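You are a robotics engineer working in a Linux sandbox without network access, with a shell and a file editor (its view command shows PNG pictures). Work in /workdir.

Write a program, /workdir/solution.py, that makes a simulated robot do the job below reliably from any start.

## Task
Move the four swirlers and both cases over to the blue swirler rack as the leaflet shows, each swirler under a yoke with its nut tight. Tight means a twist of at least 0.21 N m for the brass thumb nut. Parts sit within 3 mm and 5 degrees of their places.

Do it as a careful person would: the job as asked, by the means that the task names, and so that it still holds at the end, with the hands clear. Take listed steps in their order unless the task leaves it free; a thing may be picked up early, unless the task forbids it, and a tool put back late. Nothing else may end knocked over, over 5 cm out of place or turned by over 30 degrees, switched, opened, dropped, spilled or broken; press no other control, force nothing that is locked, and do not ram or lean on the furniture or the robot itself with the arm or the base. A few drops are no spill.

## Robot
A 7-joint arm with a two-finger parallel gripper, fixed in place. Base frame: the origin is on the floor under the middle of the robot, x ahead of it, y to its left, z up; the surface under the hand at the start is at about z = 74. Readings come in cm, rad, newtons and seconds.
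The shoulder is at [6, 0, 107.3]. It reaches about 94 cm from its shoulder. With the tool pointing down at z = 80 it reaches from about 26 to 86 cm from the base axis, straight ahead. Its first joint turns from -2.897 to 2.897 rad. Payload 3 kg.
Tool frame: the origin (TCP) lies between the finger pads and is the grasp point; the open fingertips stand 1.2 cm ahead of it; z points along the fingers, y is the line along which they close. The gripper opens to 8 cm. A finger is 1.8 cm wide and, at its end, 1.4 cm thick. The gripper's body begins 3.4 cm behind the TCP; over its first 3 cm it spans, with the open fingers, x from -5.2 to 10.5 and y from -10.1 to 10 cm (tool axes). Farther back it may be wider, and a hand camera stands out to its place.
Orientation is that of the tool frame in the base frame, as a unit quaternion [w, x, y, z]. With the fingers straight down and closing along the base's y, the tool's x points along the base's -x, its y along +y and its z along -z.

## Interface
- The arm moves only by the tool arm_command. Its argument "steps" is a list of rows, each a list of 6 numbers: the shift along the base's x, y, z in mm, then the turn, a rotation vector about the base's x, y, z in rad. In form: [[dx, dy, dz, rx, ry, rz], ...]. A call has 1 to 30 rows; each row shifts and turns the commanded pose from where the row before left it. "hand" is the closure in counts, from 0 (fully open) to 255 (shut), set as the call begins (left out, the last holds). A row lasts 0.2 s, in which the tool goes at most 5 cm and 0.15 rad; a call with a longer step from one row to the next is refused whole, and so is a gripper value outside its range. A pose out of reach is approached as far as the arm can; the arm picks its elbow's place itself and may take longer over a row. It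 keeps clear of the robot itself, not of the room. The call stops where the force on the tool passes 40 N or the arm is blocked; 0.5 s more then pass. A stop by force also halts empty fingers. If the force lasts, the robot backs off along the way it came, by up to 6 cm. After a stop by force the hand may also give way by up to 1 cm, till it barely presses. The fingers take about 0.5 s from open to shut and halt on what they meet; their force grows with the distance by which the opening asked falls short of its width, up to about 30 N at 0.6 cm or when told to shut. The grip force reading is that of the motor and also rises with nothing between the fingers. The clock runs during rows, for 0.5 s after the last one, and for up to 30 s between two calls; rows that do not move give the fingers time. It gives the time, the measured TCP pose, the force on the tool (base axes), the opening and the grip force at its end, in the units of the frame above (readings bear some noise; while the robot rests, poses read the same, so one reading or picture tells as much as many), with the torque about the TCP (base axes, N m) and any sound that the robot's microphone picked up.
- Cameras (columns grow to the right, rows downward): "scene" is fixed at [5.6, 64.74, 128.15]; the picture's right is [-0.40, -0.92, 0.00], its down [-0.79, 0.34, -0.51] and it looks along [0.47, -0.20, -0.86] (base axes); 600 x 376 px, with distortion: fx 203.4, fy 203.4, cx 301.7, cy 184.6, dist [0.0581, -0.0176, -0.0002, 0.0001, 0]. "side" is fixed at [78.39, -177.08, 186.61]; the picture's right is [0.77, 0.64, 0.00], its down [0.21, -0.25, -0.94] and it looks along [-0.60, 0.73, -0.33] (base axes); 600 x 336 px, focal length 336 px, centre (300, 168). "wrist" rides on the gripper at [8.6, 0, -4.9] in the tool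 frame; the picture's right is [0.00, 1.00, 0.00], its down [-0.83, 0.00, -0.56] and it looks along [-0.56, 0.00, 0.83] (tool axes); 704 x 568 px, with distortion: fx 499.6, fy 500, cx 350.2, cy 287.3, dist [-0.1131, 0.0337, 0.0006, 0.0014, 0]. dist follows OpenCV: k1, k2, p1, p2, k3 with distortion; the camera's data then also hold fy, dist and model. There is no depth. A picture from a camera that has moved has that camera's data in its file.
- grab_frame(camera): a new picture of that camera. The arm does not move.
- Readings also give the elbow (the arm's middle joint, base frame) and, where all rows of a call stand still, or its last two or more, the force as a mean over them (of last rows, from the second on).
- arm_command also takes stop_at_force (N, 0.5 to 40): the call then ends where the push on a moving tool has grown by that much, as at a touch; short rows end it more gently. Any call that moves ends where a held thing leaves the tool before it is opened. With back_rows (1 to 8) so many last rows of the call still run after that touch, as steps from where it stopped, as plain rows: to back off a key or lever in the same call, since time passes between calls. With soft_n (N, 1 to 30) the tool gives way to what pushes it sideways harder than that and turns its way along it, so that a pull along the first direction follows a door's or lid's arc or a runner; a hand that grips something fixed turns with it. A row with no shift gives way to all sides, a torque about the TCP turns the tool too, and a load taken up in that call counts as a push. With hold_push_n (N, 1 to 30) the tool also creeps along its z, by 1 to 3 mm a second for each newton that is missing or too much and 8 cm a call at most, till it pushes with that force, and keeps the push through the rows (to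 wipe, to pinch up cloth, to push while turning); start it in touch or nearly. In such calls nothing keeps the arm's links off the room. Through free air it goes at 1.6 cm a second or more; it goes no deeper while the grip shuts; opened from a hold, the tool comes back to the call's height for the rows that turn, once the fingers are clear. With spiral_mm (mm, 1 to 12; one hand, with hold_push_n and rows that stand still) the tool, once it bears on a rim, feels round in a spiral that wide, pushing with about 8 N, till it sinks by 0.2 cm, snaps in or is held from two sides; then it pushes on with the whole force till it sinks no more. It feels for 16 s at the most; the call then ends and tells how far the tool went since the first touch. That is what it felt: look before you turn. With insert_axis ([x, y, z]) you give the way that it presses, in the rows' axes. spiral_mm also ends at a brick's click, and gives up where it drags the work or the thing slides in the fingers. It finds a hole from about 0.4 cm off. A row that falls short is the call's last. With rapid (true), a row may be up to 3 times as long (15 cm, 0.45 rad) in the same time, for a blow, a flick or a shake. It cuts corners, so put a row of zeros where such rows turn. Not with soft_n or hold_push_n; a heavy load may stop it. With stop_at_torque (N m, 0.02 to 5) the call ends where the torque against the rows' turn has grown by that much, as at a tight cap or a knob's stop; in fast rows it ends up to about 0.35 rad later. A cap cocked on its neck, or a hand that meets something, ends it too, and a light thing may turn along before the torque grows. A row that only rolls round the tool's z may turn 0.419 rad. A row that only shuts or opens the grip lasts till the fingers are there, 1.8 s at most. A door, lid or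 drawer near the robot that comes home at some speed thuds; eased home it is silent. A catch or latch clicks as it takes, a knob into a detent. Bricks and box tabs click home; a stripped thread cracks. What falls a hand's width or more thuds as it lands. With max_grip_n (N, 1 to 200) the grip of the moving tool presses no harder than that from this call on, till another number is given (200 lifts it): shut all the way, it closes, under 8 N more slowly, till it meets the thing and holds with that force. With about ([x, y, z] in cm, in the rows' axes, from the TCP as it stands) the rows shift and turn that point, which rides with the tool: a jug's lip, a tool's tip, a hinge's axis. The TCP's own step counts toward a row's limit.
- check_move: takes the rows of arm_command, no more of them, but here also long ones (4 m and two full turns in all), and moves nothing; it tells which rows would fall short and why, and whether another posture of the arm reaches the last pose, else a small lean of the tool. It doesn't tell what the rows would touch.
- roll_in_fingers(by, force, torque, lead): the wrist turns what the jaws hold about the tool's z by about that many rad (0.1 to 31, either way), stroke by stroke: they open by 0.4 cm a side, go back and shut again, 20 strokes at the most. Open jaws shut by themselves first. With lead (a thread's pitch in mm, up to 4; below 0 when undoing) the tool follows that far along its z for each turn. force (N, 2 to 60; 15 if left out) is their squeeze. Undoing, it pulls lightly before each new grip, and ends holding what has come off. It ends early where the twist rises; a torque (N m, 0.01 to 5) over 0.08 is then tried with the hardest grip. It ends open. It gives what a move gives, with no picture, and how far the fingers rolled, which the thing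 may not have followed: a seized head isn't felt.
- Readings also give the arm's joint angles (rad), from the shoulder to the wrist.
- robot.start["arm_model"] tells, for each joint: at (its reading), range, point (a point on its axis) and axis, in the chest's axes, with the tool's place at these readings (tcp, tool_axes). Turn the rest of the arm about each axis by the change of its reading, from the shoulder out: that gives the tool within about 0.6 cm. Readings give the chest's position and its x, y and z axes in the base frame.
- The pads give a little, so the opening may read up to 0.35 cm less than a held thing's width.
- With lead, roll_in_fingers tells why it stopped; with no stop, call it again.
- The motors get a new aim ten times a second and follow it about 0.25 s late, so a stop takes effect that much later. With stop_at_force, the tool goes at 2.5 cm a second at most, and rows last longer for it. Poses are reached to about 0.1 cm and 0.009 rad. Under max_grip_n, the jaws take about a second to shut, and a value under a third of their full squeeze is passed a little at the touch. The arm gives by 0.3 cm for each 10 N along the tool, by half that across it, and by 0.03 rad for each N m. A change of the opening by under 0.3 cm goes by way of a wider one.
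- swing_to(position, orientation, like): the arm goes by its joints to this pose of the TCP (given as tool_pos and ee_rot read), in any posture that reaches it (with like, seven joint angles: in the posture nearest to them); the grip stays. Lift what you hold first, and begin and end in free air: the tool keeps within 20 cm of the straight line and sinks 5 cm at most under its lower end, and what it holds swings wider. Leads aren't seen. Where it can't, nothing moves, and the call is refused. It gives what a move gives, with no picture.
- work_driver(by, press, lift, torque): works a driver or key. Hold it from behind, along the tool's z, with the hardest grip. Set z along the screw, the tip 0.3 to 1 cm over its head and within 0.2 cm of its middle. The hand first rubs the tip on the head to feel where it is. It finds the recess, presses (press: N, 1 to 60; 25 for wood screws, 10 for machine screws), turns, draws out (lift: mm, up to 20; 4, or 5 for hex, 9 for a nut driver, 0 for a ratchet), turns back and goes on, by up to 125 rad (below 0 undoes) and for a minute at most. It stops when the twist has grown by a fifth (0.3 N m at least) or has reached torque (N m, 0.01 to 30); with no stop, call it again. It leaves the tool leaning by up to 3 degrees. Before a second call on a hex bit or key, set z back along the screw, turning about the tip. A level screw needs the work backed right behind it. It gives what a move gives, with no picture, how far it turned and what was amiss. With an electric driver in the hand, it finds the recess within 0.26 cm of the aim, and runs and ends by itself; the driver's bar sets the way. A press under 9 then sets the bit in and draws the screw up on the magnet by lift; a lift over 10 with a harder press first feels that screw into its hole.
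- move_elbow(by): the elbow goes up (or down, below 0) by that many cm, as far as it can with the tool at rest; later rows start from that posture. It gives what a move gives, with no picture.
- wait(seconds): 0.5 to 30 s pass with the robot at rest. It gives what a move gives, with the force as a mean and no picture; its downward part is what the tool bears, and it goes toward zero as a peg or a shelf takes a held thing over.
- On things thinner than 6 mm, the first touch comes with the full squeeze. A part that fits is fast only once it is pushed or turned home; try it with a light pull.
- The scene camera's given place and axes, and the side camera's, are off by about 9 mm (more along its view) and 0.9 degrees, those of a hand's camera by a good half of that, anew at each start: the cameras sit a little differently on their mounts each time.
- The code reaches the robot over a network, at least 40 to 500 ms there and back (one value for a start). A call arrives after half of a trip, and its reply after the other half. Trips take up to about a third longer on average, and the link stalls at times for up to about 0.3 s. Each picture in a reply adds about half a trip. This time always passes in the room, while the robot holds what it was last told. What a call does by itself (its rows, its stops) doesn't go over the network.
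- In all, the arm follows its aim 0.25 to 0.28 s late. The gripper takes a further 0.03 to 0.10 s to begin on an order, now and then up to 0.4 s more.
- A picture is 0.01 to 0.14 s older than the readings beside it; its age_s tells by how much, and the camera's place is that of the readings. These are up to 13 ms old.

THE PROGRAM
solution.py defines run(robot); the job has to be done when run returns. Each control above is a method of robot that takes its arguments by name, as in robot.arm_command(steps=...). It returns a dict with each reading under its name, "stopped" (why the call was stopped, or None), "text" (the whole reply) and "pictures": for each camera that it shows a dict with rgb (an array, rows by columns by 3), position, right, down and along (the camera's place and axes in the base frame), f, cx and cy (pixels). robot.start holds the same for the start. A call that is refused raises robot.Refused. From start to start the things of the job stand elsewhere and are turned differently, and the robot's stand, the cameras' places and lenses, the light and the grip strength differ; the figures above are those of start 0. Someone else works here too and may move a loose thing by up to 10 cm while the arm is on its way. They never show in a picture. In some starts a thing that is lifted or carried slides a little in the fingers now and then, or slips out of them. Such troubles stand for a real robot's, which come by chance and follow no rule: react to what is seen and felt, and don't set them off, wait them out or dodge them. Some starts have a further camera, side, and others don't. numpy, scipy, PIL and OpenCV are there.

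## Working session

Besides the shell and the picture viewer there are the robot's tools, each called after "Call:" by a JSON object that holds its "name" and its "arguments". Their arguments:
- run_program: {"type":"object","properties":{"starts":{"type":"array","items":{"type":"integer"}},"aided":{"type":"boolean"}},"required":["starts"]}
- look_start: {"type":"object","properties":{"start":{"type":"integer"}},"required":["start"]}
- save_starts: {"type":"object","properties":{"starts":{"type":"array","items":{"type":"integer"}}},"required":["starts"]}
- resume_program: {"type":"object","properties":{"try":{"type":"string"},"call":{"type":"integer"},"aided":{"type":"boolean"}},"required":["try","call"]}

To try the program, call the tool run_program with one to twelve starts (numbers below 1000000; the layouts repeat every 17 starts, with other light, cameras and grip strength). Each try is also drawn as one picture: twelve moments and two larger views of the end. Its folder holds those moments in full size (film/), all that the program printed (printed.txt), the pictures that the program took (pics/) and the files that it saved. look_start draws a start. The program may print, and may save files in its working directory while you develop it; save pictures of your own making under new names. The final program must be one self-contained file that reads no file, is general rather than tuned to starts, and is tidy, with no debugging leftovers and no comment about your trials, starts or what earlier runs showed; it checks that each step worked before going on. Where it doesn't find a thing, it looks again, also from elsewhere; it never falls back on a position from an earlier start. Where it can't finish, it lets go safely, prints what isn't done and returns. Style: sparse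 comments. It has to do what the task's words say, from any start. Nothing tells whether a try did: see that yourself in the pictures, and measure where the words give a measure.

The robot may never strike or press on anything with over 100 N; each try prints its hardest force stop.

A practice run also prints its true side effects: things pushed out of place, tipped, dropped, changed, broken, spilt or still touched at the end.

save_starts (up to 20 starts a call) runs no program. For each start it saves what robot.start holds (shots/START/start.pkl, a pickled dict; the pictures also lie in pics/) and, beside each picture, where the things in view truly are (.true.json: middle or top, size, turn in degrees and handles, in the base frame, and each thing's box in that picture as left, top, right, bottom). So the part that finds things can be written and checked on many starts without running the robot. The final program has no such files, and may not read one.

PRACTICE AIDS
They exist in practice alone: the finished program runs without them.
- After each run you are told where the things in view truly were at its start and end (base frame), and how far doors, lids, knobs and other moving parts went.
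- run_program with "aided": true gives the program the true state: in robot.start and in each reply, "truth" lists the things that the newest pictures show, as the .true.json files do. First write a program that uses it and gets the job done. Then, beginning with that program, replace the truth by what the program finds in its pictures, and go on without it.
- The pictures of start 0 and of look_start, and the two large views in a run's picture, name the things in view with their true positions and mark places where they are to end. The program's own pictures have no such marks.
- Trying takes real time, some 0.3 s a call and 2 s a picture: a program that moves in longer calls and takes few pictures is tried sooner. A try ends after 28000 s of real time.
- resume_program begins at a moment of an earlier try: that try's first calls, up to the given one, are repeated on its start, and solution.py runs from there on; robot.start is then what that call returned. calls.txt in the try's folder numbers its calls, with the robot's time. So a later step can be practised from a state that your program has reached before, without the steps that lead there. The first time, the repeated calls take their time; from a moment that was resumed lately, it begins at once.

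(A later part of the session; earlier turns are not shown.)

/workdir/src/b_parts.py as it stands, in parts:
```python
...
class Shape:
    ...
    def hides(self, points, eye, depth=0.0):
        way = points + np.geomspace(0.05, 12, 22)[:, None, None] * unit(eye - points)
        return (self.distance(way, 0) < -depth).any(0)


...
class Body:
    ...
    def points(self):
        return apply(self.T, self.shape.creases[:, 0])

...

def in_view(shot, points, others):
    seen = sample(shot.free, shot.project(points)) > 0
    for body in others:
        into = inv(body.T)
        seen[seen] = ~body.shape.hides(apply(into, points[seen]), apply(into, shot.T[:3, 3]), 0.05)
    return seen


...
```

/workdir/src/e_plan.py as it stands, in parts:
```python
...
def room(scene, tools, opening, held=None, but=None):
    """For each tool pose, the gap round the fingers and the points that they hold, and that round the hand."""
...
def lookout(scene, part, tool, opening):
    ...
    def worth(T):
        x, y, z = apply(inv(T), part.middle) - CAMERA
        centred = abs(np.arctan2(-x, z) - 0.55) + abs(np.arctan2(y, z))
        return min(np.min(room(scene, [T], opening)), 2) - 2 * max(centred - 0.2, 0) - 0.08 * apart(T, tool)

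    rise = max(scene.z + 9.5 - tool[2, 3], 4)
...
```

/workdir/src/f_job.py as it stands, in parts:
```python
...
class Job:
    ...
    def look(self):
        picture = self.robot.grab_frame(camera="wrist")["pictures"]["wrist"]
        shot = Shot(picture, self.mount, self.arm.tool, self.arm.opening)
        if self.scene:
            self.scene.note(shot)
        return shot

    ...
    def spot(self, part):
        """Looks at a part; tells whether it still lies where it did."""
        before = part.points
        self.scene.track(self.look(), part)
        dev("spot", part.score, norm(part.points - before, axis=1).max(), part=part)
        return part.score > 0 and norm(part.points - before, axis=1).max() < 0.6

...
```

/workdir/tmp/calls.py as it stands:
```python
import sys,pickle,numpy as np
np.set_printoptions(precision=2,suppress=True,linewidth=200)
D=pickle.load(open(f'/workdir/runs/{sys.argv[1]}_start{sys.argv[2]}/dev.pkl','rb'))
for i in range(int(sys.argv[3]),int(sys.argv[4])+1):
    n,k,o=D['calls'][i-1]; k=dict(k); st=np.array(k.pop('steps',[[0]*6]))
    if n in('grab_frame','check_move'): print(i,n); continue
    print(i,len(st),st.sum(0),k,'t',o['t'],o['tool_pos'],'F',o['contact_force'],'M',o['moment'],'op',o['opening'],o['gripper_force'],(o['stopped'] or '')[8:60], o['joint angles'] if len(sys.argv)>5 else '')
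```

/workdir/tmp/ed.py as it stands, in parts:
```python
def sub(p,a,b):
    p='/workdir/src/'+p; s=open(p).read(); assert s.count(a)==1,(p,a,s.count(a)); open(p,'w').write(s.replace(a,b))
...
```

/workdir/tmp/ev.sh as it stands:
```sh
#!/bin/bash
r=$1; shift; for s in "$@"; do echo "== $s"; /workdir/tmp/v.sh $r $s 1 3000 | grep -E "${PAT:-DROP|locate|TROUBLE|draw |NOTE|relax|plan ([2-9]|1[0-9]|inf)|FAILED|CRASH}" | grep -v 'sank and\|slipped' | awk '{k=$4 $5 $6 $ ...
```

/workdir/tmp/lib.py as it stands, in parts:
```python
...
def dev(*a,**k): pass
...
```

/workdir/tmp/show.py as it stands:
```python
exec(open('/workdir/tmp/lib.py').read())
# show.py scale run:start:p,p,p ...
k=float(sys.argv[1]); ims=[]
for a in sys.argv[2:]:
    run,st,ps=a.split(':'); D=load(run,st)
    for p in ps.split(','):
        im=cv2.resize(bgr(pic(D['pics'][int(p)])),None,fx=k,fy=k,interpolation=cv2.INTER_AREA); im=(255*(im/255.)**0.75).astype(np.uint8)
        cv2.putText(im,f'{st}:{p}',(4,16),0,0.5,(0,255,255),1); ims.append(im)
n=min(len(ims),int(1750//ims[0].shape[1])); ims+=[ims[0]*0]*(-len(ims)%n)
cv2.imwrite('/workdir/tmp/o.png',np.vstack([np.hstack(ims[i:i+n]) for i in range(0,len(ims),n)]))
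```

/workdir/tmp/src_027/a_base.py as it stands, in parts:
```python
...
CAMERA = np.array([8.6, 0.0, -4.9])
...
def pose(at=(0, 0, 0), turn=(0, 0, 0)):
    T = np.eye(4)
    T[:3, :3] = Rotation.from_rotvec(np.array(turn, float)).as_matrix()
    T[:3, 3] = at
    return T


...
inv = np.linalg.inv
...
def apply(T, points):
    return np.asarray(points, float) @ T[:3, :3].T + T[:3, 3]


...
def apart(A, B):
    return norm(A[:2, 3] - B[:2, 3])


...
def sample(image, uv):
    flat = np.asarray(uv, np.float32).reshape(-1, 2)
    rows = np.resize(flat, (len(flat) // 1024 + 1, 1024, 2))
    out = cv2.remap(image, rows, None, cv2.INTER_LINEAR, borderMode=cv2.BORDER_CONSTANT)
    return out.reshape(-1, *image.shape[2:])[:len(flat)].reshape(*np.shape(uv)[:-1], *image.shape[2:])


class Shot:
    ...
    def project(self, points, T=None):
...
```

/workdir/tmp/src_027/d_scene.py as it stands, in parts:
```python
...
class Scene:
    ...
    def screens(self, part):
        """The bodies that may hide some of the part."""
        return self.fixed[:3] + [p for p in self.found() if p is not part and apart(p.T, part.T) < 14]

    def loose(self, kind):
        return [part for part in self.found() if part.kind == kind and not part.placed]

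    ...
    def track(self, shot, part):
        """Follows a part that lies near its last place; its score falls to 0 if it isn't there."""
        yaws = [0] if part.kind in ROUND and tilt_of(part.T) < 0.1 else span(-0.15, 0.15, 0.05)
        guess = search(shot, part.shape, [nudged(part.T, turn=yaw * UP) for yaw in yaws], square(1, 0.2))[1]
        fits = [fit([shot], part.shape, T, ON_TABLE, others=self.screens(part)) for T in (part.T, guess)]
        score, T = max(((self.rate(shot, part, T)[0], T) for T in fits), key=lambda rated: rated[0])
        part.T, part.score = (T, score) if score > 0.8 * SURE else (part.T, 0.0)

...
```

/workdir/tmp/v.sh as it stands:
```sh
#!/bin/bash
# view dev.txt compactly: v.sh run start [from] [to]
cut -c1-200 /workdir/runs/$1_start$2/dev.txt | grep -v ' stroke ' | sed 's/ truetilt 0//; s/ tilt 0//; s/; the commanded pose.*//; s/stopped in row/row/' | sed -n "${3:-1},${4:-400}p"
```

```bash
cd /workdir && cat src/a_base.py
```

```text
"""Loads the swirler rack: swirlers, yokes, nuts, cases. Lengths are in cm, poses are 4x4 matrices."""
import copy
import itertools
from contextlib import suppress
from functools import cached_property, partial

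import cv2
import numpy as np
from scipy.optimize import least_squares
from scipy.sparse.csgraph import dijkstra
from scipy.spatial.transform import Rotation

TABLE_Z = 74.0
SHOULDER = np.array([6.0, 0.0, 107.3])
CAMERA = np.array([8.6, 0.0, -4.9])

# The rack's frame lies on the table: x runs from the red pocket to the white one, y to the studs.
SEATS = (10.2, 3.4, -3.4, -10.2)
POCKETS = {"pin case": -17.2, "target case": 17.2}
POST_Y, PLATE_Z, POST_Z, YOKE_Z, THREAD_Z, STUD_Z = 5.2, 1.5, 4.5, 5.5, 6.2, 6.9
DOTS = np.array([[x, side * POST_Y + 0.3 * (-1) ** i, 2.75] for side in (-1, 1)
                 for i, x in enumerate((-12.4, -7.6, -6.0, -0.8, 1.0, 6.8, 12.4))])


class Trouble(Exception):
    """A step did not work."""


# ---------------------------------------------------------------- geometry

def pose(at=(0, 0, 0), turn=(0, 0, 0)):
    T = np.eye(4)
    T[:3, :3] = Rotation.from_rotvec(np.array(turn, float)).as_matrix()
    T[:3, 3] = at
    return T


def level(x=0.0, y=0.0, z=0.0, yaw=0.0):
    return pose((x, y, z), (0, 0, yaw))


UP = np.array([0.0, 0.0, 1.0])
DOWN = pose(turn=(0, np.pi, 0))
inv = np.linalg.inv
norm = np.linalg.norm


def apply(T, points):
    return np.asarray(points, float) @ T[:3, :3].T + T[:3, 3]


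def nudged(T, shift=(0, 0, 0), turn=(0, 0, 0)):
    """T shifted, and turned about its own origin, in the base's axes."""
    N = pose(turn=turn) @ T
    N[:3, 3] = T[:3, 3] + shift
    return N


def turn_between(A, B):
    return Rotation.from_matrix(B[:3, :3] @ A[:3, :3].T).as_rotvec()


def apart(A, B):
    return norm(A[:2, 3] - B[:2, 3])


def wrap(angle, period=2 * np.pi):
    return (angle + period / 2) % period - period / 2


def yaw_of(T):
    return np.arctan2(T[1, 0] - T[0, 1], T[0, 0] + T[1, 1])


def tilt_of(T):
    return np.arccos(np.clip(T[2, 2], -1, 1))


def bearing(point):
    return np.arctan2(point[1] - SHOULDER[1], point[0] - SHOULDER[0])


def span(low, high, step):
    return np.linspace(low, high, int(np.ceil((high - low) / step - 1e-6)) + 1)


def lattice(*axes):
    return np.stack(np.meshgrid(*axes, indexing="ij"), -1).reshape(-1, len(axes)).astype(float)


def unit(vectors):
    return vectors / (norm(vectors, axis=-1, keepdims=True) + 1e-9)


def square(half, step):
    return lattice(span(-half, half, step), span(-half, half, step), [0])


def finger(opening, side):
    """Points of one finger in the tool's frame."""
    x, share, z = lattice(span(-0.9, 0.9, 0.6), (0, 0.5, 1), span(-3.4, 1.2, 0.5)).T
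    inner, outer = (np.interp(z, (-2.8, -0.7, 1.2), ys) for ys in ((1, 0, 0), (2.7, 1.55, 1.4)))
    return np.c_[x, side * (opening / 2 + inner + share * (outer - inner)), z]


# ---------------------------------------------------------------- pictures

def sample(image, uv):
    flat = np.asarray(uv, np.float32).reshape(-1, 2)
    rows = np.resize(flat, (len(flat) // 1024 + 1, 1024, 2))
    out = cv2.remap(image, rows, None, cv2.INTER_LINEAR, borderMode=cv2.BORDER_CONSTANT)
    return out.reshape(-1, *image.shape[2:])[:len(flat)].reshape(*np.shape(uv)[:-1], *image.shape[2:])


class Shot:
    """A picture with its camera; mount corrects the camera's given place."""

    def __init__(self, data, mount=np.eye(4), tool=None, opening=8.0):
        self.rgb = np.asarray(data["rgb"], np.float32)
        self.given = pose(data["position"])
        axes = np.array([data["right"], data["down"], data["along"]], float).T
        self.given[:3, :3] = Rotation.from_matrix(axes).as_matrix()
        self.T = self.given @ mount
        self.focal = np.array([data["f"], data.get("fy", data["f"])], float)
        self.centre = np.array([data["cx"], data["cy"]], float)
        self.dist = np.array(data.get("dist", np.zeros(5)), float)
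        self.tool, self.opening = tool, opening

    def project(self, points, T=None):
        T = self.T if T is None else T
        q = (np.asarray(points) - T[:3, 3]) @ T[:3, :3]
        depth = np.maximum(q[..., 2], 0.5)
        x, y = q[..., 0] / depth, q[..., 1] / depth
        k1, k2, p1, p2, k3 = self.dist
        r = np.minimum(x * x + y * y, 3.0)
        gain = 1 + r * (k1 + r * (k2 + r * k3)) + 2 * (p1 * y + p2 * x)
        return np.stack([x * gain + p2 * r, y * gain + p1 * r], -1) * self.focal + self.centre

    def on_plane(self, uv, z):
        flat = (np.reshape(uv, (-1, 1, 2)) - self.centre) / self.focal
        flat = cv2.undistortPoints(flat, np.eye(3), self.dist).reshape(-1, 2)
        rays = np.c_[flat, np.ones(len(flat))] @ self.T[:3, :3].T
        return self.T[:3, 3] + rays * (z - self.T[2, 3]) / np.minimum(rays[:, 2:], -0.05)

    def outline(self, points):
        mask = np.zeros(self.rgb.shape[:2], np.uint8)
        uv = np.clip(self.project(points), -5000, 5000).astype(np.int32)
        return cv2.fillConvexPoly(mask, cv2.convexHull(uv), 1)

    @cached_property
    def blue(self):
        red, green, blue = cv2.split(cv2.GaussianBlur(self.rgb, (0, 0), 0.7))
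        return np.clip(((blue - np.maximum(red, green)) / (blue + 10) - 0.2) / 0.25, 0, 1)

    @cached_property
    def dots(self):
        """Middles of the small light spots that have blue all round them."""
        red = cv2.GaussianBlur(self.rgb[..., 0], (0, 0), 0.7)
        ground = cv2.morphologyEx(red, cv2.MORPH_OPEN, np.ones((27, 27), np.uint8))
        _, labels, stats, _ = cv2.connectedComponentsWithStats((red > 1.4 * ground + 28).astype(np.uint8))
        found = []
        for i, (x, y, w, h, area) in enumerate(stats):
            inside = 5 <= x <= red.shape[1] - w - 5 and 5 <= y <= red.shape[0] - h - 5
            if not (inside and 8 <= area <= 700 and area > 0.55 * w * h and max(w, h) < 2.3 * min(w, h)):
                continue
            box = np.s_[y - 5:y + h + 5, x - 5:x + w + 5]
            away = cv2.distanceTransform((labels[box] != i).astype(np.uint8), cv2.DIST_L2, 3)
            rim = (away > 2.5) & (away < 4.5)
            if np.mean(self.blue[box][rim] > 0.15) > 0.95:
                weight = np.clip(red[box] - np.median(red[box][rim]) - 5, 0, None) * (away <= 2.5) + 1e-9
                rows, columns = np.mgrid[box]
                found.append([np.average(columns, weights=weight), np.average(rows, weights=weight)])
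        return np.reshape(found, (-1, 2))

    @cached_property
    def free(self):
        """1 where the fingers don't block the view."""
        mask = np.pad(np.ones(np.subtract(self.rgb.shape[:2], 8), np.uint8), 4)
        for side in (-1, 1):
            covered = self.outline(apply(self.tool, finger(self.opening, side)))
            mask[cv2.dilate(covered, np.ones((9, 9), np.uint8)) > 0] = 0
        return mask

    @cached_property
    def slopes(self):
        smooth = cv2.GaussianBlur(self.rgb, (0, 0), 0.9)
        return cv2.Scharr(smooth, -1, 1, 0) / 32, cv2.Scharr(smooth, -1, 0, 1) / 32

    @cached_property
    def faint(self):
        """The least slope that counts as an edge."""
        return 0.8 + 2.2 * np.percentile(norm(self.slopes[0][::3, ::3], axis=2), 40)

    @cached_property
    def edge_gaps(self):
        """For each of eight directions, every pixel's distance from an edge that faces that way."""
        dx, dy = self.slopes
        edges = cv2.Canny((50 * dx).astype(np.int16), (50 * dy).astype(np.int16),
                          30 * self.faint, 60 * self.faint, L2gradient=True) > 0
        facing = np.arctan2(2 * (dx * dy).sum(2), (dx * dx - dy * dy).sum(2)) / 2
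        others = [~edges | (abs(wrap(facing - k * np.pi / 8, np.pi)) > 0.4) for k in range(8)]
        return np.array([cv2.distanceTransform(mask.astype(np.uint8), cv2.DIST_L2, 3) for mask in others])

    def across(self, points, tangents):
        """Pixels of edge points and the directions across the edges there."""
        uv = self.project(points)
        along = self.project(points + 0.01 * tangents) - uv
        return uv, unit(along[:, ::-1] * [1, -1])

    def find_edges(self, uv, normals, reach):
        """How far along each normal the likeliest edge lies, and how sure it is."""
        steps = np.arange(-np.ceil(reach) - 0.5, np.ceil(reach) + 0.6, 0.5)
        dx, dy = (sample(slope, uv[:, None] + steps[:, None] * normals[:, None]) for slope in self.slopes)
        nx, ny = normals.T[:, :, None, None]
        slope, askew = norm(dx * nx + dy * ny, axis=2), norm(dx * ny - dy * nx, axis=2)[:, 1:-1]
        before, here, after = slope[:, :-2], slope[:, 1:-1], slope[:, 2:]
        peak = (here > before) & (here >= after) & (here > self.faint) & (askew < 0.6 * here)
        sure = peak * here / (here + 2 * self.faint)
        offset = steps[1:-1] + 0.25 * (after - before) / np.maximum(2 * here - before - after, 1e-6) * peak
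        best = np.arange(len(uv)), (sure * np.exp(-(offset / reach) ** 2)).argmax(1)
        return offset[best], sure[best]

    def colours(self, table):
        """For each kind of part, 1 where the picture has its colour; table is the table's colour."""
        red, green, blue = cv2.split((cv2.GaussianBlur(self.rgb, (0, 0), 1.2) + 1) / np.float32(table))
        grey = (blue > 1.035 * red) & (blue < 1.45 * red) & (green < 1.17 * red) & (green > 0.9 * red)
        masks = {"swirler": grey & (red < 1.1) | (red < 0.55) & (abs(blue - red) < 0.25 * red),
                 "yoke": grey & (red < 0.58),
                 "nut": (blue < 0.76 * green) & (green > 0.6 * red) & (green < 1.15 * red),
                 "pin case": (green < 0.58 * red) & (blue > 0.72 * green) & (blue < 0.7 * red),
                 "target case": grey & (red > 0.6) | (self.rgb.min(2) > 245),
                 "pot": (red < 0.45) & (abs(blue - red) < 0.25 * red),
                 "table": (abs(blue / red - 0.94) < 0.1) & (abs(green / red - 0.98) < 0.05) & (red > 0.5)}
        return {kind: np.float32(mask) for kind, mask in masks.items()}


# ---------------------------------------------------------------- the rack

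def rack_guesses(shot):
    """(score, place) for the blue patches of the rack's size within reach."""
    axis = np.arange(-100.0, 101.0)
    cells = lattice(axis, axis, [TABLE_Z + 2])
    plan = sample(shot.blue, shot.project(cells)).reshape(len(axis), -1)
    x, y = np.mgrid[-26:27, -26:27]
    score = np.zeros_like(plan)
    for yaw in np.arange(0, np.pi, np.pi / 24):
        c, s = np.cos(yaw), np.sin(yaw)
        out = np.maximum(abs(c * x + s * y) - 20.5, abs(c * y - s * x) - 6.4)
        body, around = out < 0, (out > 1) & (out < 5)
        score = np.maximum(score, cv2.filter2D(plan, -1, body / body.sum() - 2 * around / around.sum()))
    score = score.ravel() * (norm(cells[:, :2] - SHOULDER[:2], axis=1) < 85)
    guesses = []
    while score.max() > 0.12 and len(guesses) < 2:
        place = cells[score.argmax()]
        guesses.append((score.max(), place))
        score[norm(cells - place, axis=1) < 25] = 0
    return guesses


def pair_dots(shot, rack, within):
    """Those of the rack's dots that the shot shows near their places, with their pixels."""
    if not len(shot.dots):
        return DOTS[:0], shot.dots
    seen = shot.on_plane(shot.dots, rack[2, 3] + DOTS[0, 2])
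    gaps = norm(apply(rack, DOTS)[:, None] - seen, axis=2)
    near = gaps.min(1) < within
    return DOTS[near], shot.dots[gaps.argmin(1)[near]]


def lay_over(model, seen, z):
    """The level pose that best takes the model's points to the seen ones."""
    a, b = model[:, :2] @ [1, 1j], seen[:, :2] @ [1, 1j]
    yaw = np.angle(np.vdot(a - a.mean(), b - b.mean()))
    at = b.mean() - a.mean() * np.exp(1j * yaw)
    return level(at.real, at.imag, z, yaw)


def fit_rack(shot, rack, steps):
    """The rack's pose from its dots, paired ever more closely, and the number of them."""
    for within in steps:
        model, uv = pair_dots(shot, rack, within)
        if len(model) < 3:
            return rack, 0
        rack = lay_over(model, shot.on_plane(uv, rack[2, 3] + DOTS[0, 2]), rack[2, 3])
    return rack, len(model)


def match_rack(shot, z, within):
    """The rack's pose from its pattern of dots, wherever it is in the shot, or None."""
    if len(shot.dots) < 8:
        return None
    seen = shot.on_plane(shot.dots, z + DOTS[0, 2])
    lengths = norm(seen[:, None] - seen, axis=2)
    tries = []
    for pair in itertools.combinations(DOTS, 2):
        length = norm(pair[0] - pair[1])
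        for ends in np.argwhere(abs(lengths - length) < within) if 10 < length < 16 else ():
            rack = lay_over(np.array(pair), seen[ends], z)
            gaps = norm(apply(rack, DOTS)[:, None] - seen, axis=2).min(1)
            if apply(inv(rack), SHOULDER)[1] < 0:
                tries.append((np.minimum(gaps, 1.5 * within).sum(), rack))
    if not tries:
        return None
    rack, count = fit_rack(shot, min(tries, key=lambda t: t[0])[1], (1.5 * within, within))
    return rack if count >= 8 else None


def calibrate(shots, rack):
    """The hand camera's error on its mount and the rack's pose, from the dots in several views."""
    owns = [match_rack(shot, rack[2, 3], 0.6) for shot in shots]
    pairs = [pair_dots(shot, own, 0.6) if own is not None and apart(own, rack) < 3 else pair_dots(shot, rack, 0)
             for shot, own in zip(shots, owns)]

    def misses(x):
        mount, T, jitter = pose(x[:3], x[3:6]), level(*x[6:10]), x[10:].reshape(-1, 2, 3)
        pixels = [shot.project(apply(T, model), shot.given @ mount @ pose(0.01 * shift, 0.0003 * turn)) - uv
                  for shot, (model, uv), (shift, turn) in zip(shots, pairs, jitter)]
        return np.r_[x[:3] / 0.5, x[3:6] / 0.01, x[10:], np.concatenate(pixels).ravel() / 0.1]

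    x = np.r_[np.zeros(6), rack[:3, 3], yaw_of(rack), np.zeros(6 * len(shots))]
    for within in (0.3, 0.1, 0.1):
        x = least_squares(misses, x, loss="soft_l1", f_scale=3, x_scale="jac", max_nfev=25).x
        mount, rack = pose(x[:3], x[3:6]), level(*x[6:10])
        for shot in shots:
            shot.T = shot.given @ mount
        pairs = [pair_dots(shot, rack, within) for shot in shots]
    if sum(len(uv) >= 6 for _, uv in pairs) < 5 or np.median(abs(misses(x))) > 3:
        raise Trouble("the hand camera could not be calibrated on the rack")
    return mount, rack
```

```bash
cd /workdir && cp -r src tmp/src_028 && cat > tmp/e1.py <<'E'
exec(open('/workdir/tmp/ed.py').read())
sub('d_scene.py','''    def loose(self, kind):''','''    def exposed(self, part, tool):
        """The share of a part that no other body hides from the hand camera at a tool pose."""
        return np.mean(~hidden(part.points[::5], apply(tool, CAMERA), self.screens(part)))

    def loose(self, kind):''')
sub('b_parts.py','''def in_view(shot, points, others):
    seen = sample(shot.free, shot.project(points)) > 0
    for body in others:
        into = inv(body.T)
        seen[seen] = ~body.shape.hides(apply(into, points[seen]), apply(into, shot.T[:3, 3]), 0.05)
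    return seen
''','''def hidden(points, eye, bodies):
    behind = np.zeros(len(points), bool)
    for body in bodies:
        into = inv(body.T)
        behind[~behind] = body.shape.hides(apply(into, points[~behind]), apply(into, eye), 0.05)
    return behind


def in_view(shot, points, others):
    seen = sample(shot.free, shot.project(points)) > 0
    seen[seen] = ~hidden(points[seen], shot.T[:3, 3], others)
    return seen
''')
sub('f_job.py','''        """Looks at a part; tells whether it still lies where it did."""
        before = part.points
        self.scene.track(self.look(), part)
        dev("spot", part.score,''','''        """Looks at a part unless it is hidden from here; tells whether it still lies where it did."""
        before = part.points
        if self.scene.exposed(part, self.arm.tool) > 0.5:
            self.scene.track(self.look(), part)
        dev("spot", self.scene.exposed(part, self.arm.tool), part.score,''')
sub('e_plan.py','''        return min(np.min(room(scene, [T], opening)), 2) - 2 * max(centred - 0.2, 0) - 0.08 * apart(T, tool)
''','''        return (min(np.min(room(scene, [T], opening)), 2) + 4 * min(scene.exposed(part, T), 0.85)
                - 2 * max(centred - 0.2, 0) - 0.08 * apart(T, tool))
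''')
E
python3 tmp/e1.py && ./build.sh && cat tmp/lib.py
```

```text
1839 solution.py
import sys,glob,pickle
sys.path.insert(0,'/workdir/tmp')
from mont import mont
for _f in sorted(glob.glob('/workdir/src/[a-z]_*.py')): exec(compile(open(_f).read(),_f,'exec'))
np.set_printoptions(precision=3,suppress=True,linewidth=170)
def bgr(shot): return np.ascontiguousarray(shot.rgb[...,::-1]).astype(np.uint8)
KIND={'small swirler':'swirler','neck yoke':'yoke','brass thumb nut':'nut','pin case':'pin case','target case':'target case'}
def true_parts(truth):
    out=[]
    for t in truth or ():
        if t['name'] in KIND and 'centre' in t:
            c=t['centre']; out.append((KIND[t['name']],level(c[0],c[1],t['foot_top_z'][0],np.radians(t['yaw']+90)),t))
    return out
def shot_of(l): return Shot(l['pic'],l['mount'],l['tool'],l['opening'])
def draw(shot,items,centre=None,size=None,k=None,out=360,others=(),gain=1):
    if centre is None: centre=apply(items[0][1],items[0][0].middle)
    if k is None: k=out/(size or 1.25*norm(items[0][0].high-items[0][0].low))/pixels_per_cm(shot,pose(centre))
    c=shot.project(centre); M=np.array([[k,0,out/2-k*c[0]],[0,k,out/2-k*c[1]]])
    im=cv2.warpAffine(bgr(shot),M,(out,out),flags=cv2.INTER_CUBIC); im=(255*(im/255.)**gain).astype(np.uint8)
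    for shape,T in items:
        P,t=edges_in(shot,shape,T); s=in_view(shot,P,others)
        if s.sum()<1: continue
        uv,n=shot.across(P[s],t[s]); w=max(0.06*pixels_per_cm(shot,T),1.3); o,su=shot.find_edges(uv,n,w)
        for p,ok in zip(uv,(su>0)&(abs(o)<w)): cv2.circle(im,tuple(((p*k+M[:,2])*8).round().astype(int)),8,(0,255,0) if ok else (255,0,255),-1,cv2.LINE_AA,3)
    return im
MOUNT16=pose((-0.038,0.283,-0.744),(0.0041,0.0007,0.0009)); RACK16=level(54.824,9.849,74.01,-1.5699)
def old_shot(run,n):
    d=pickle.load(open(f'/workdir/runs/{run}_start16/{n}.pkl','rb')); r=d['last']; w,x,y,z=r['ee_rot']
    return Shot(d['pictures']['wrist'],MOUNT16,pose(r['tool_pos'],Rotation.from_quat([x,y,z,w]).as_rotvec()),r['opening']),d.get('truth')
def layout_logs():
    out={}
    for f in sorted(glob.glob('/workdir/runs/01[02]_*/log.pkl')): out[int(f.split('start')[1].split('/')[0])%17]=f
    return dict(sorted(out.items()))
def true_scene(f):
    L=pickle.load(open(f,'rb')); S=[shot_of(l) for l in L]; sc=Scene(L[0]['rack'],S[:7])
    for s in S: sc.note(s)
    for k,T,_ in true_parts([t for l in L for t in l['truth']]):
        if all(apart(T,p.T)>1 for p in sc.parts): T[2,3]=sc.z; sc.parts.append(Body(SHAPES[k],T,k,1))
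    for s in S[7:]: sc.discover_pots(s)
    return sc
def dev(*a,**k): pass
def load(run,start):
    return pickle.load(open(f'/workdir/runs/{run}_start{start}/dev.pkl','rb'))
def scene_of(l):
    st=l['state']; sc=Scene.__new__(Scene); sc.rack=Body(RACK,l['rack']); sc.frame=st['frame']; sc.table=st['table']
    sc.cells=apply(sc.frame, lattice(*(span(-half, half, 1) for half in FIELD), [0])); sc.bare=np.unpackbits(st['bare'])[:len(sc.cells)]>0
    sc.leaflet=Body(LEAFLET_ROOM,st['leaflet']); sc.pots=[Body(POT,T) for T in st['pots']]
    sc.fixed=[sc.rack,sc.leaflet,Body(BACKDROP,sc.frame@level(0,-2)),Body(PEDESTAL,np.eye(4))]; sc.backdrop=sc.fixed[2]; sc.parts=[]; sc.held=None
    for k,T,s,p,h in st['parts']:
        b=Body(SHAPES[k],T.copy(),k,s); b.place=inv(sc.rack.T)@T if p else None; sc.parts.append(b)
        if h: sc.held=b
    return sc
def pic(l):
    p=dict(l['pic']); p['rgb']=cv2.imdecode(p['png'],1); s=Shot(p,l['mount'],l['tool'],l['opening'])
    if l['state']: s.tints=s.colours(l['state']['table'])
    return s
```

Call:
{"name": "run_program", "arguments": {"starts": [219,207,213,215], "aided": true}}

```text
start 219: the program ran to its end; ended at 1140 s after 747 calls; force stops 0; side effects: none; picture: runs/029_start219/film.png
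truly, at the start (base frame, cm): small swirler middle [71.8, 41.6, 77.1], turned 77.0 degrees; neck yoke middle [34.0, 35.0, 74.5], turned 14.0 degrees; small swirler middle [43.1, 39.2, 77.1], turned 14.0 degrees; neck yoke middle [34.9, 19.6, 74.5], turned -35.0 degrees; small swirler middle [50.9, 35.9, 77.1], turned 92.0 degrees; neck yoke middle [36.5, -0.1, 74.5], turned -1.0 degrees; small swirler middle [55.1, 43.0, 77.1], turned -20.0 degrees; neck yoke middle [34.7, -18.4, 74.5], turned -8.0 degrees; pin case middle [44.0, -26.7, 75.9], turned -88.0 degrees; target case middle [56.9, -22.0, 75.9], turned -107.0 degrees; brass thumb nut middle [72.7, -23.8, 74.8], turned -71.0 degrees; brass thumb nut middle [42.4, -16.6, 74.8], turned 157.0 degrees; brass thumb nut middle [57.8, -14.8, 74.8], turned -111.0 degrees; brass thumb nut middle [31.2, 3.4, 74.8], turned -7.0 degrees; blue swirler rack middle [49.8, 9.8, 77.4], turned -90.0 degrees; leaflet middle [69.9, 8.5, 91.3], turned -90.0 degrees
truly, at the end (base frame, cm): small swirler middle [49.7, 20.5, 78.6], turned 144.0 degrees; neck yoke middle [49.8, 20.5, 79.0], turned -89.0 degrees; small swirler middle [49.9, 0.1, 78.6], turned -80.0 degrees; neck yoke middle [49.8, 13.7, 79.0], turned -90.0 degrees; small swirler middle [49.8, 6.9, 78.6], turned 71.0 degrees; neck yoke middle [49.8, 0.0, 79.0], turned -90.0 degrees; small swirler middle [49.8, 13.7, 78.6], turned -39.0 degrees; neck yoke middle [49.8, 6.8, 79.0], turned 90.0 degrees; pin case middle [49.7, 27.6, 77.4], turned -89.0 degrees; target case middle [49.9, -6.8, 77.4], turned 90.0 degrees; brass thumb nut middle [55.0, 20.5, 80.3], turned -116.0 degrees; brass thumb nut middle [55.0, 6.9, 80.3], turned -172.0 degrees; brass thumb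 nut middle [55.0, 13.7, 80.3], turned -102.0 degrees; brass thumb nut middle [55.1, 0.1, 80.3], turned -22.0 degrees; leaflet middle [69.9, 8.5, 91.3], turned -90.0 degrees; blue swirler rack middle [49.8, 10.3, 77.4], turned -90.0 degrees
All parts are in their places and the nuts are tight.

start 207: the program ran to its end; ended at 1044 s after 682 calls; force stops 0; side effects: none; picture: runs/029_start207/film.png
truly, at the start (base frame, cm): small swirler middle [12.0, 64.2, 77.1], turned -50.0 degrees; neck yoke middle [9.6, 56.0, 74.5], turned 33.0 degrees; small swirler middle [18.9, 72.6, 77.1], turned 91.0 degrees; neck yoke middle [19.9, 44.2, 74.5], turned 98.0 degrees; small swirler middle [23.9, 80.7, 77.1], turned 62.0 degrees; neck yoke middle [29.1, 33.7, 74.5], turned 62.0 degrees; small swirler middle [9.1, 74.9, 77.1], turned 9.0 degrees; neck yoke middle [43.0, 22.9, 74.5], turned 43.0 degrees; pin case middle [48.8, 25.9, 75.9], turned -130.0 degrees; target case middle [68.2, 37.4, 75.9], turned -91.0 degrees; brass thumb nut middle [56.6, 18.5, 74.8], turned 68.0 degrees; brass thumb nut middle [52.3, 31.5, 74.8], turned 12.0 degrees; brass thumb nut middle [36.4, 21.3, 74.8], turned -179.0 degrees; brass thumb nut middle [71.6, 45.8, 74.8], turned 44.0 degrees; blue swirler rack middle [35.4, 49.2, 77.4], turned -45.0 degrees
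truly, at the end (base frame, cm): small swirler middle [42.7, 42.1, 78.6], turned -95.0 degrees; neck yoke middle [33.1, 51.7, 79.0], turned -45.0 degrees; small swirler middle [37.9, 46.9, 78.6], turned 97.0 degrees; neck yoke middle [37.8, 46.9, 79.0], turned 135.0 degrees; small swirler middle [28.3, 56.5, 78.6], turned 62.0 degrees; neck yoke middle [42.6, 42.1, 79.0], turned 135.0 degrees; small swirler middle [33.1, 51.7, 78.6], turned -12.0 degrees; neck yoke middle [28.3, 56.5, 79.0], turned -45.0 degrees; pin case middle [23.3, 61.5, 77.4], turned -45.0 degrees; target case middle [47.5, 37.2, 77.4], turned -45.0 degrees; brass thumb nut middle [36.7, 55.4, 80.3], turned 88.0 degrees; brass thumb nut middle [41.5, 50.6, 80.3], turned 22.0 degrees; brass thumb nut middle [46.3, 45.8, 80.3], turned -173.0 degrees; brass thumb nut middle [31.9, 60.2, 80.3], turned 12.0 degrees; blue swirler rack middle [35.5, 49.3, 77.4], turned -45.0 degrees; leaflet middle [49.4, 63.3, 91.3], turned -45.0 degrees
All parts are in their places and the nuts are tight.

start 213: the program ran to its end; ended at 1077 s after 668 calls; force stops 0; side effects: none; picture: runs/029_start213/film.png
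truly, at the start (base frame, cm): small swirler middle [15.7, 74.5, 77.1], turned 58.0 degrees; neck yoke middle [5.0, 58.3, 74.5], turned 29.0 degrees; small swirler middle [4.1, 74.7, 77.1], turned 92.0 degrees; neck yoke middle [18.5, 48.2, 74.5], turned 49.0 degrees; small swirler middle [26.1, 80.6, 77.1], turned -23.0 degrees; neck yoke middle [30.9, 34.3, 74.5], turned -132.0 degrees; small swirler middle [11.4, 67.1, 77.1], turned 41.0 degrees; neck yoke middle [42.2, 19.5, 74.5], turned 40.0 degrees; pin case middle [61.1, 24.2, 75.9], turned -162.0 degrees; target case middle [74.2, 41.7, 75.9], turned 103.0 degrees; brass thumb nut middle [50.6, 12.2, 74.8], turned -4.0 degrees; brass thumb nut middle [50.8, 25.6, 74.8], turned -40.0 degrees; brass thumb nut middle [57.3, 34.6, 74.8], turned 101.0 degrees; brass thumb nut middle [54.7, 18.0, 74.8], turned 31.0 degrees; blue swirler rack middle [35.4, 49.2, 77.4], turned -45.0 degrees
truly, at the end (base frame, cm): small swirler middle [32.6, 51.7, 78.6], turned 18.0 degrees; neck yoke middle [32.6, 51.7, 79.0], turned -45.0 degrees; small swirler middle [37.4, 47.0, 78.6], turned 47.0 degrees; neck yoke middle [37.4, 47.0, 79.0], turned 136.0 degrees; small swirler middle [27.8, 56.5, 78.6], turned 4.0 degrees; neck yoke middle [27.8, 56.5, 79.0], turned 135.0 degrees; small swirler middle [42.2, 42.2, 78.6], turned -5.0 degrees; neck yoke middle [42.3, 42.2, 79.0], turned 135.0 degrees; pin case middle [22.8, 61.5, 77.4], turned -44.0 degrees; target case middle [47.2, 37.3, 77.4], turned 135.0 degrees; brass thumb nut middle [45.9, 45.9, 80.3], turned 6.0 degrees; brass thumb nut middle [41.1, 50.6, 80.3], turned -31.0 degrees; brass thumb nut middle [31.4, 60.2, 80.3], turned 86.0 degrees; brass thumb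 nut middle [36.2, 55.4, 80.3], turned 61.0 degrees; blue swirler rack middle [35.0, 49.3, 77.4], turned -45.0 degrees; leaflet middle [49.5, 63.8, 91.3], turned -45.0 degrees
All parts are in their places and the nuts are tight.

start 215: the program ran to its end; ended at 1112 s after 700 calls; force stops 2, the hardest at 45 N; side effects: none; picture: runs/029_start215/film.png
truly, at the start (base frame, cm): small swirler middle [4.7, 57.2, 77.1], turned -147.0 degrees; neck yoke middle [-6.7, 58.8, 74.5], turned 40.0 degrees; small swirler middle [-5.8, 71.0, 77.1], turned -95.0 degrees; neck yoke middle [12.4, 45.0, 74.5], turned -163.0 degrees; small swirler middle [9.9, 79.7, 77.1], turned 126.0 degrees; neck yoke middle [23.2, 35.5, 74.5], turned 44.0 degrees; small swirler middle [6.6, 66.2, 77.1], turned 28.0 degrees; neck yoke middle [35.2, 26.5, 74.5], turned 41.0 degrees; pin case middle [49.4, 21.6, 75.9], turned 93.0 degrees; target case middle [58.5, 34.4, 75.9], turned -47.0 degrees; brass thumb nut middle [34.3, 16.1, 74.8], turned 103.0 degrees; brass thumb nut middle [42.9, 29.7, 74.8], turned -145.0 degrees; brass thumb nut middle [63.2, 50.3, 74.8], turned 61.0 degrees; brass thumb nut middle [45.2, 15.5, 74.8], turned -35.0 degrees; leaflet middle [42.3, 63.3, 91.3], turned -45.0 degrees; blue swirler rack middle [28.3, 49.2, 77.4], turned -45.0 degrees
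truly, at the end (base frame, cm): small swirler middle [35.6, 42.2, 78.6], turned 169.0 degrees; neck yoke middle [26.0, 51.7, 79.0], turned -45.0 degrees; small swirler middle [26.0, 51.7, 78.6], turned -117.0 degrees; neck yoke middle [30.8, 46.9, 79.0], turned 135.0 degrees; small swirler middle [21.2, 56.5, 78.6], turned 105.0 degrees; neck yoke middle [21.2, 56.5, 79.0], turned -45.0 degrees; small swirler middle [30.8, 46.9, 78.6], turned 7.0 degrees; neck yoke middle [35.6, 42.2, 79.0], turned -45.0 degrees; pin case middle [16.2, 61.4, 77.4], turned 135.0 degrees; target case middle [40.6, 37.1, 77.4], turned -46.0 degrees; brass thumb nut middle [39.3, 45.8, 80.3], turned 113.0 degrees; brass thumb nut middle [29.7, 55.4, 80.3], turned 122.0 degrees; brass thumb nut middle [24.9, 60.2, 80.3], turned 89.0 degrees; brass thumb nut middle [34.5, 50.6, 80.3], turned -26.0 degrees; blue swirler rack middle [28.4, 49.3, 77.4], turned -45.0 degrees; leaflet middle [42.3, 63.3, 91.3], turned -45.0 degrees
All parts are in their places and the nuts are tight.
```

```bash
cd /workdir; PAT='DROP|locate|TROUBLE|draw |NOTE|relax|plan ([2-9]|1[0-9]|inf)|FAILED|CRASH|spot 0\.[0-7]' N=40 tmp/ev.sh 029 219 207 213 215; grep -c slipped runs/029_*/dev.txt; grep -h -B3 -A3 slipped runs/029_start219/dev.txt | cut -c1-200
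```

```text
== 219
54s c41 p14 NOTE row 13: the held thing left the tool
62s c50 p17 locate 3 0.8 | swirler [-23.2 -2.4 3.71] tilt 22 truetilt 22
173s c127 p35 NOTE row 8: the held thing left the tool
181s c136 p38 locate 3 0.9 | swirler [-31.7 22.2 3.08]
187s c141 p39 TROUBLE the swirler is not where it was
308s c227 p61 NOTE row 12: the held thing left the tool
319s c236 p64 locate 3 0.8 | yoke [-7.1 -14.4 0.50]
409s c301 p80 locate 3 0.4 | nut [11.4 -13.9 0.93] tilt 55
932s c613 p102 relax [-0.0 0.5 0.6 2.1 2.0 -0.3 -2.05]
939s c617 p102 relaxed [0.2 -0.3 0.0 2.3 0.0 1.0 -0.00] None
== 207
448s c313 p62 NOTE row 12: the held thing left the tool
457s c322 p65 locate 3 0.9 | nut [29.2 0.7 0.80]
758s c516 p77 plan 3.3 [79.9 0.6 75.8 -0.1 0.0 -0.30] 2.8 | nut [28.1 23.0 0.80]
758s c517 p77 draw 0.0 [78.7 0.5 77.0 -0.4 0.0 -0.20] [-0.0 -4.0 0.00]
804s c530 p79 spot 0.5 0.9 0.0 | nut [30.9 20.2 0.80]
813s c535 p80 spot 0.5 0.6 0.1 | nut [30.8 20.1 0.80]
816s c538 p80 spot 0.0 0.6 0.0 | nut [30.8 20.1 0.80]
== 213
119s c84 p24 NOTE row 12: the held thing left the tool
128s c93 p27 locate 3 0.8 | swirler [-27.5 2.6 3.08]
== 215
243s c180 p46 plan 2.9 [39.4 1.1 75.6 1.7 -0.0 0.50] 3.8 | yoke [6.0 -13.3 0.50]
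596s c396 p64 TROUBLE the nut is not where it was
601s c402 p65 NOTE row 4: the force on the tool passed its limit at 40 N (the readings are from after the stop)
601s c402 p65 TROUBLE the force on the tool passed its limit at 40 N (the readings are from after the stop)
606s c410 p67 NOTE row 2: the force on the tool passed its limit at 45 N (the readings are from after the stop)
608s c412 p67 TROUBLE the fingers missed the nut
618s c421 p70 locate 3 0.9 | nut [23.5 -2.2 0.80]
618s c421 p70 locate 3 0.8 | pin case [27.7 -7.2 1.88]
780s c518 p76 plan inf None None | nut [23.9 25.2 0.80]
780s c519 p76 draw 1.2 [75.8 0.6 76.6 -0.1 0.0 -0.40] [0.7 -1.8 0.00]
833s c535 p79 draw 0.2 [75.3 0.6 77.0 -0.2 0.0 -0.30] [-1.5 -3.7 0.00]
875s c549 p82 plan 2.6 [72.3 0.6 75.7 -0.1 0.0 -0.10] 2.8 | nut [27.1 21.1 0.80]
runs/029_start207/dev.txt:1
runs/029_start213/dev.txt:1
runs/029_start215/dev.txt:0
runs/029_start219/dev.txt:4
49s c38 p13 closed 2.56 25.00 [0.50 -0.50 -0.90]
49s c39 p14 gauge 0.89 0.07 | swirler [-29.38 -6.65 3.08] tilt 0 err [-0.03 -0.09 0.02] truetilt 1
54s c41 p14 NOTE stopped in row 13: the held thing left the tool; the commanded pose is now the measured one
54s c41 p14 TROUBLE a part slipped out of the fingers
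62s c50 p17 locate 3 0.84 | swirler [-23.25 -2.44 3.71] tilt 22 err [0.02 -0.05 0.06] truetilt 22
62s c51 p17 plan 0.34 [53.33 0.68 79.73 0.36 -0.19 0.30] 2.60 | swirler [-23.25 -2.44 3.71] tilt 22
67s c54 p18 spot 0.97 0.80 0.04 | swirler [-23.24 -2.42 3.71] tilt 22 err [0.04 -0.06 0.06] truetilt 22
--
170s c124 p34 closed 2.56 25.00 [0.10 0.10 0.20]
170s c125 p35 gauge 0.89 0.08 | swirler [-31.73 22.13 3.10] tilt 1 err [-0.04 -0.07 0.05] truetilt 0
173s c127 p35 NOTE stopped in row 8: the held thing left the tool; the commanded pose is now the measured one
173s c127 p35 TROUBLE a part slipped out of the fingers
181s c136 p38 locate 3 0.90 | swirler [-31.72 22.24 3.08] tilt 0 err [-0.03 -0.08 0.03] truetilt 0
181s c137 p38 plan 0.03 [77.90 0.56 79.25 -0.23 -0.00 -0.00] 2.60 | swirler [-31.72 22.24 3.08] tilt 0
187s c141 p39 spot 1.00 0.00 0.00 | swirler [-31.72 22.24 3.08] tilt 0 err [6.17 3.42 0.03] truetilt 0
--
304s c224 p60 closed 3.72 25.10 [-0.20 -1.00 0.00]
304s c225 p61 gauge 0.88 0.22 | yoke [-9.64 -14.77 0.53] tilt 1 err [-0.00 -0.06 0.07] truetilt 0 dyaw 1.0
308s c227 p61 NOTE stopped in row 12: the held thing left the tool; the commanded pose is now the measured one
308s c227 p61 TROUBLE a part slipped out of the fingers
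319s c236 p64 locate 3 0.88 | yoke [-7.16 -14.44 0.50] tilt 0 err [0.02 -0.04 0.05] truetilt 0 dyaw -0.2
319s c237 p64 plan 0.04 [33.82 0.52 75.45 -0.11 -0.00 -0.00] 3.80 | yoke [-7.16 -14.44 0.50] tilt 0
323s c240 p65 spot 1.00 0.93 0.01 | yoke [-7.13 -14.44 0.50] tilt 0 err [0.01 -0.04 0.05] truetilt 0 dyaw -0.2
--
394s c289 p76 closed 2.72 24.90 [-0.40 -0.20 -0.10]
394s c290 p77 gauge 0.95 0.10 | nut [6.64 -18.53 0.80] tilt 0 err [0.00 -0.10 0.05] truetilt 0
398s c292 p77 NOTE stopped in row 12: the held thing left the tool; the commanded pose is now the measured one
398s c292 p77 TROUBLE a part slipped out of the fingers
409s c301 p80 locate 3 0.45 | nut [11.48 -13.94 0.93] tilt 55 err [-0.28 -0.08 0.18] truetilt 0
409s c302 p80 plan 0.14 [30.11 -0.06 75.45 0.06 -0.00 -0.00] 2.80 | nut [11.53 -13.71 0.80] tilt 0
417s c305 p81 spot 1.00 0.96 0.06 | nut [11.50 -13.66 0.80] tilt 0 err [-0.00 -0.09 0.05] truetilt 0
```

```bash
cd /workdir && grep -n -A22 '^5[89].s c39[2-9]' runs/029_start215/dev.txt | cut -c1-190 | head -30; python3 tmp/calls.py 029 215 392 413; python3 tmp/show.py 0.6 029:215:10,11,64,65,66,67,68,69
```

```text
150:593s c392 p63 confirm 0.91 0.02 | nut [3.42 5.20 6.30] tilt 0 err [0.04 0.05 -0.02] truetilt 0
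151:593s c393 p63 plan 0.07 [47.41 0.68 75.38 -0.68 -0.00 -0.00] 2.80 | nut [24.08 -3.62 0.80] tilt 0
152:596s c396 p64 spot 1.00 0.68 1.38 | nut [23.55 -2.34 0.80] tilt 0 err [0.07 -0.01 -0.02] truetilt 0
153:596s c396 p64 TROUBLE the nut is not where it was
154:596s c397 p64 plan 0.11 [48.62 0.69 75.38 -0.95 0.00 -0.00] 2.80 | nut [23.55 -2.34 0.80] tilt 0
155-599s c400 p65 spot 1.00 0.80 0.01 | nut [23.55 -2.35 0.80] tilt 0 err [0.06 -0.01 -0.02] truetilt 0
156-601s c402 p65 NOTE stopped in row 4: the force on the tool passed its limit at 40 N (the readings are from after the stop); the commanded pose is now the measured one
157-601s c402 p65 TROUBLE the force on the tool passed its limit at 40 N (the readings are from after the stop)
158-601s c403 p65 plan 0.11 [48.61 0.69 75.38 -0.95 0.00 -0.00] 2.80 | nut [23.55 -2.35 0.80] tilt 0
159-603s c406 p66 spot 1.00 0.92 0.02 | nut [23.54 -2.33 0.80] tilt 0 err [0.06 0.00 -0.02] truetilt 0
160-605s c409 p67 spot 1.00 0.85 0.08 | nut [23.56 -2.25 0.80] tilt 0 err [0.03 0.05 -0.02] truetilt 0
161-606s c410 p67 NOTE stopped in row 2: the force on the tool passed its limit at 45 N (the readings are from after the stop); the commanded pose is now the measured one
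162-606s c410 p67 closed 4.09 0.50 [-0.60 0.10 8.30]
163-608s c412 p67 TROUBLE the fingers missed the nut
164-618s c421 p70 locate 3 0.93 | nut [23.55 -2.25 0.80] tilt 0 err [0.03 0.05 -0.02] truetilt 0
165-618s c421 p70 locate 3 0.83 | pin case [27.75 -7.20 1.88] tilt 0 err [0.10 -0.01 -0.04] truetilt 0 dyaw -0.2
166-618s c422 p70 plan 0.33 [48.72 0.69 75.46 1.33 0.00 0.10] 2.80 | nut [23.55 -2.25 0.80] tilt 0
167-628s c425 p71 spot 1.00 0.95 0.02 | nut [23.54 -2.23 0.80] tilt 0 err [0.03 0.08 -0.02] truetilt 0
168-630s c428 p72 spot 1.00 0.97 0.06 | nut [23.51 -2.28 0.80] tilt 0 err [-0.02 0.07 -0.02] truetilt 0
169-633s c430 p72 closed 2.72 28.90 [0.80 -0.70 -0.30]
170-633s c431 p73 gauge 0.96 0.08 | nut [23.53 -2.31 0.80] tilt 1 err [0.07 0.03 -0.02] truetilt 0
171-643s c435 p74 gauge 0.99 0.06 | nut [-3.45 5.24 8.60] tilt 1 err [0.02 -0.00 -0.02] truetilt 1
172-648s c437 p74 lowered 0.08 [-0.02 -0.01] [1.30 -0.50 -0.60]
173-653s c443 p75 confirm 0.95 0.03 | nut [-3.40 5.23 7.00] tilt 0 err [0.03 -0.02 -0.02] truetilt 0
174-661s c448 p75 stroke 0.12 -1.21 2.71 0.01 [1.70 3.10 -0.20] None
175-664s c450 p75 stroke 0.12 -1.20 2.71 -0.05 [0.30 -0.80 0.10] None
176-667s c452 p75 stroke 0.12 -1.20 2.72 -0.01 [-0.30 -0.20 -0.30] None
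392 grab_frame
393 check_move
394 check_move
395 8 [  83.95 -209.09  -66.22    0.      0.     -0.79] {'hand': 124} t 596.1 [42.82, 29.78, 83.47] F [-0.4, -1.0, 0.1] M [0.0, -0.03, 0.0] op 4.09 0.1  
396 grab_frame
397 check_move
398 check_move
399 4 [ 5.32 12.71  0.    0.    0.   -0.26] {'hand': 124} t 598.7 [43.44, 31.03, 83.47] F [-0.2, -0.1, -0.4] M [0.0, 0.0, -0.01] op 4.09 0.0  
400 grab_frame
401 check_move
402 4 [ -0.1   -0.01 -57.99   0.     0.     0.  ] {'hand': 124} t 600.6 [43.46, 30.96, 79.01] F [0.5, -0.5, -0.2] M [-0.02, 0.02, -0.03] op 4.09 0.1 in row 4: the force on the tool passed its limit at  
403 check_move
404 check_move
405 3 [-0.02  0.27 44.72 -0.   -0.   -0.  ] {'hand': 124} t 602.6 [43.51, 31.03, 83.49] F [0.6, 1.2, 0.6] M [-0.01, -0.02, 0.01] op 4.09 0.1  
406 grab_frame
407 check_move
408 4 [  0.03   0.18 -57.99   0.     0.     0.  ] {'hand': 124} t 604.7 [43.56, 31.15, 78.95] F [-4.9, -0.5, 34.1] M [-0.8, 0.31, 0.0] op 4.07 0.5  
409 grab_frame
410 8 [  0.69   0.43 -23.01   0.     0.     0.  ] {'stop_at_force': 6} t 606.1 [43.66, 31.23, 78.91] F [-0.6, 0.1, 8.3] M [-0.16, 0.08, -0.03] op 4.09 0.5 in row 2: the force on the tool passed its limit at  
411 1 [0. 0. 0. 0. 0. 0.] {'hand': 124} t 606.9 [43.66, 31.22, 78.92] F [-0.5, -0.5, 7.0] M [-0.13, 0.08, -0.06] op 4.08 0.7  
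412 3 [ -2.    -2.25 -12.27   0.03  -0.01   0.  ] {} t 608.1 [43.65, 31.21, 78.94] F [-1.2, 1.5, 36.8] M [-0.82, 0.39, 0.02] op 4.08 0.2  
413 check_move
```

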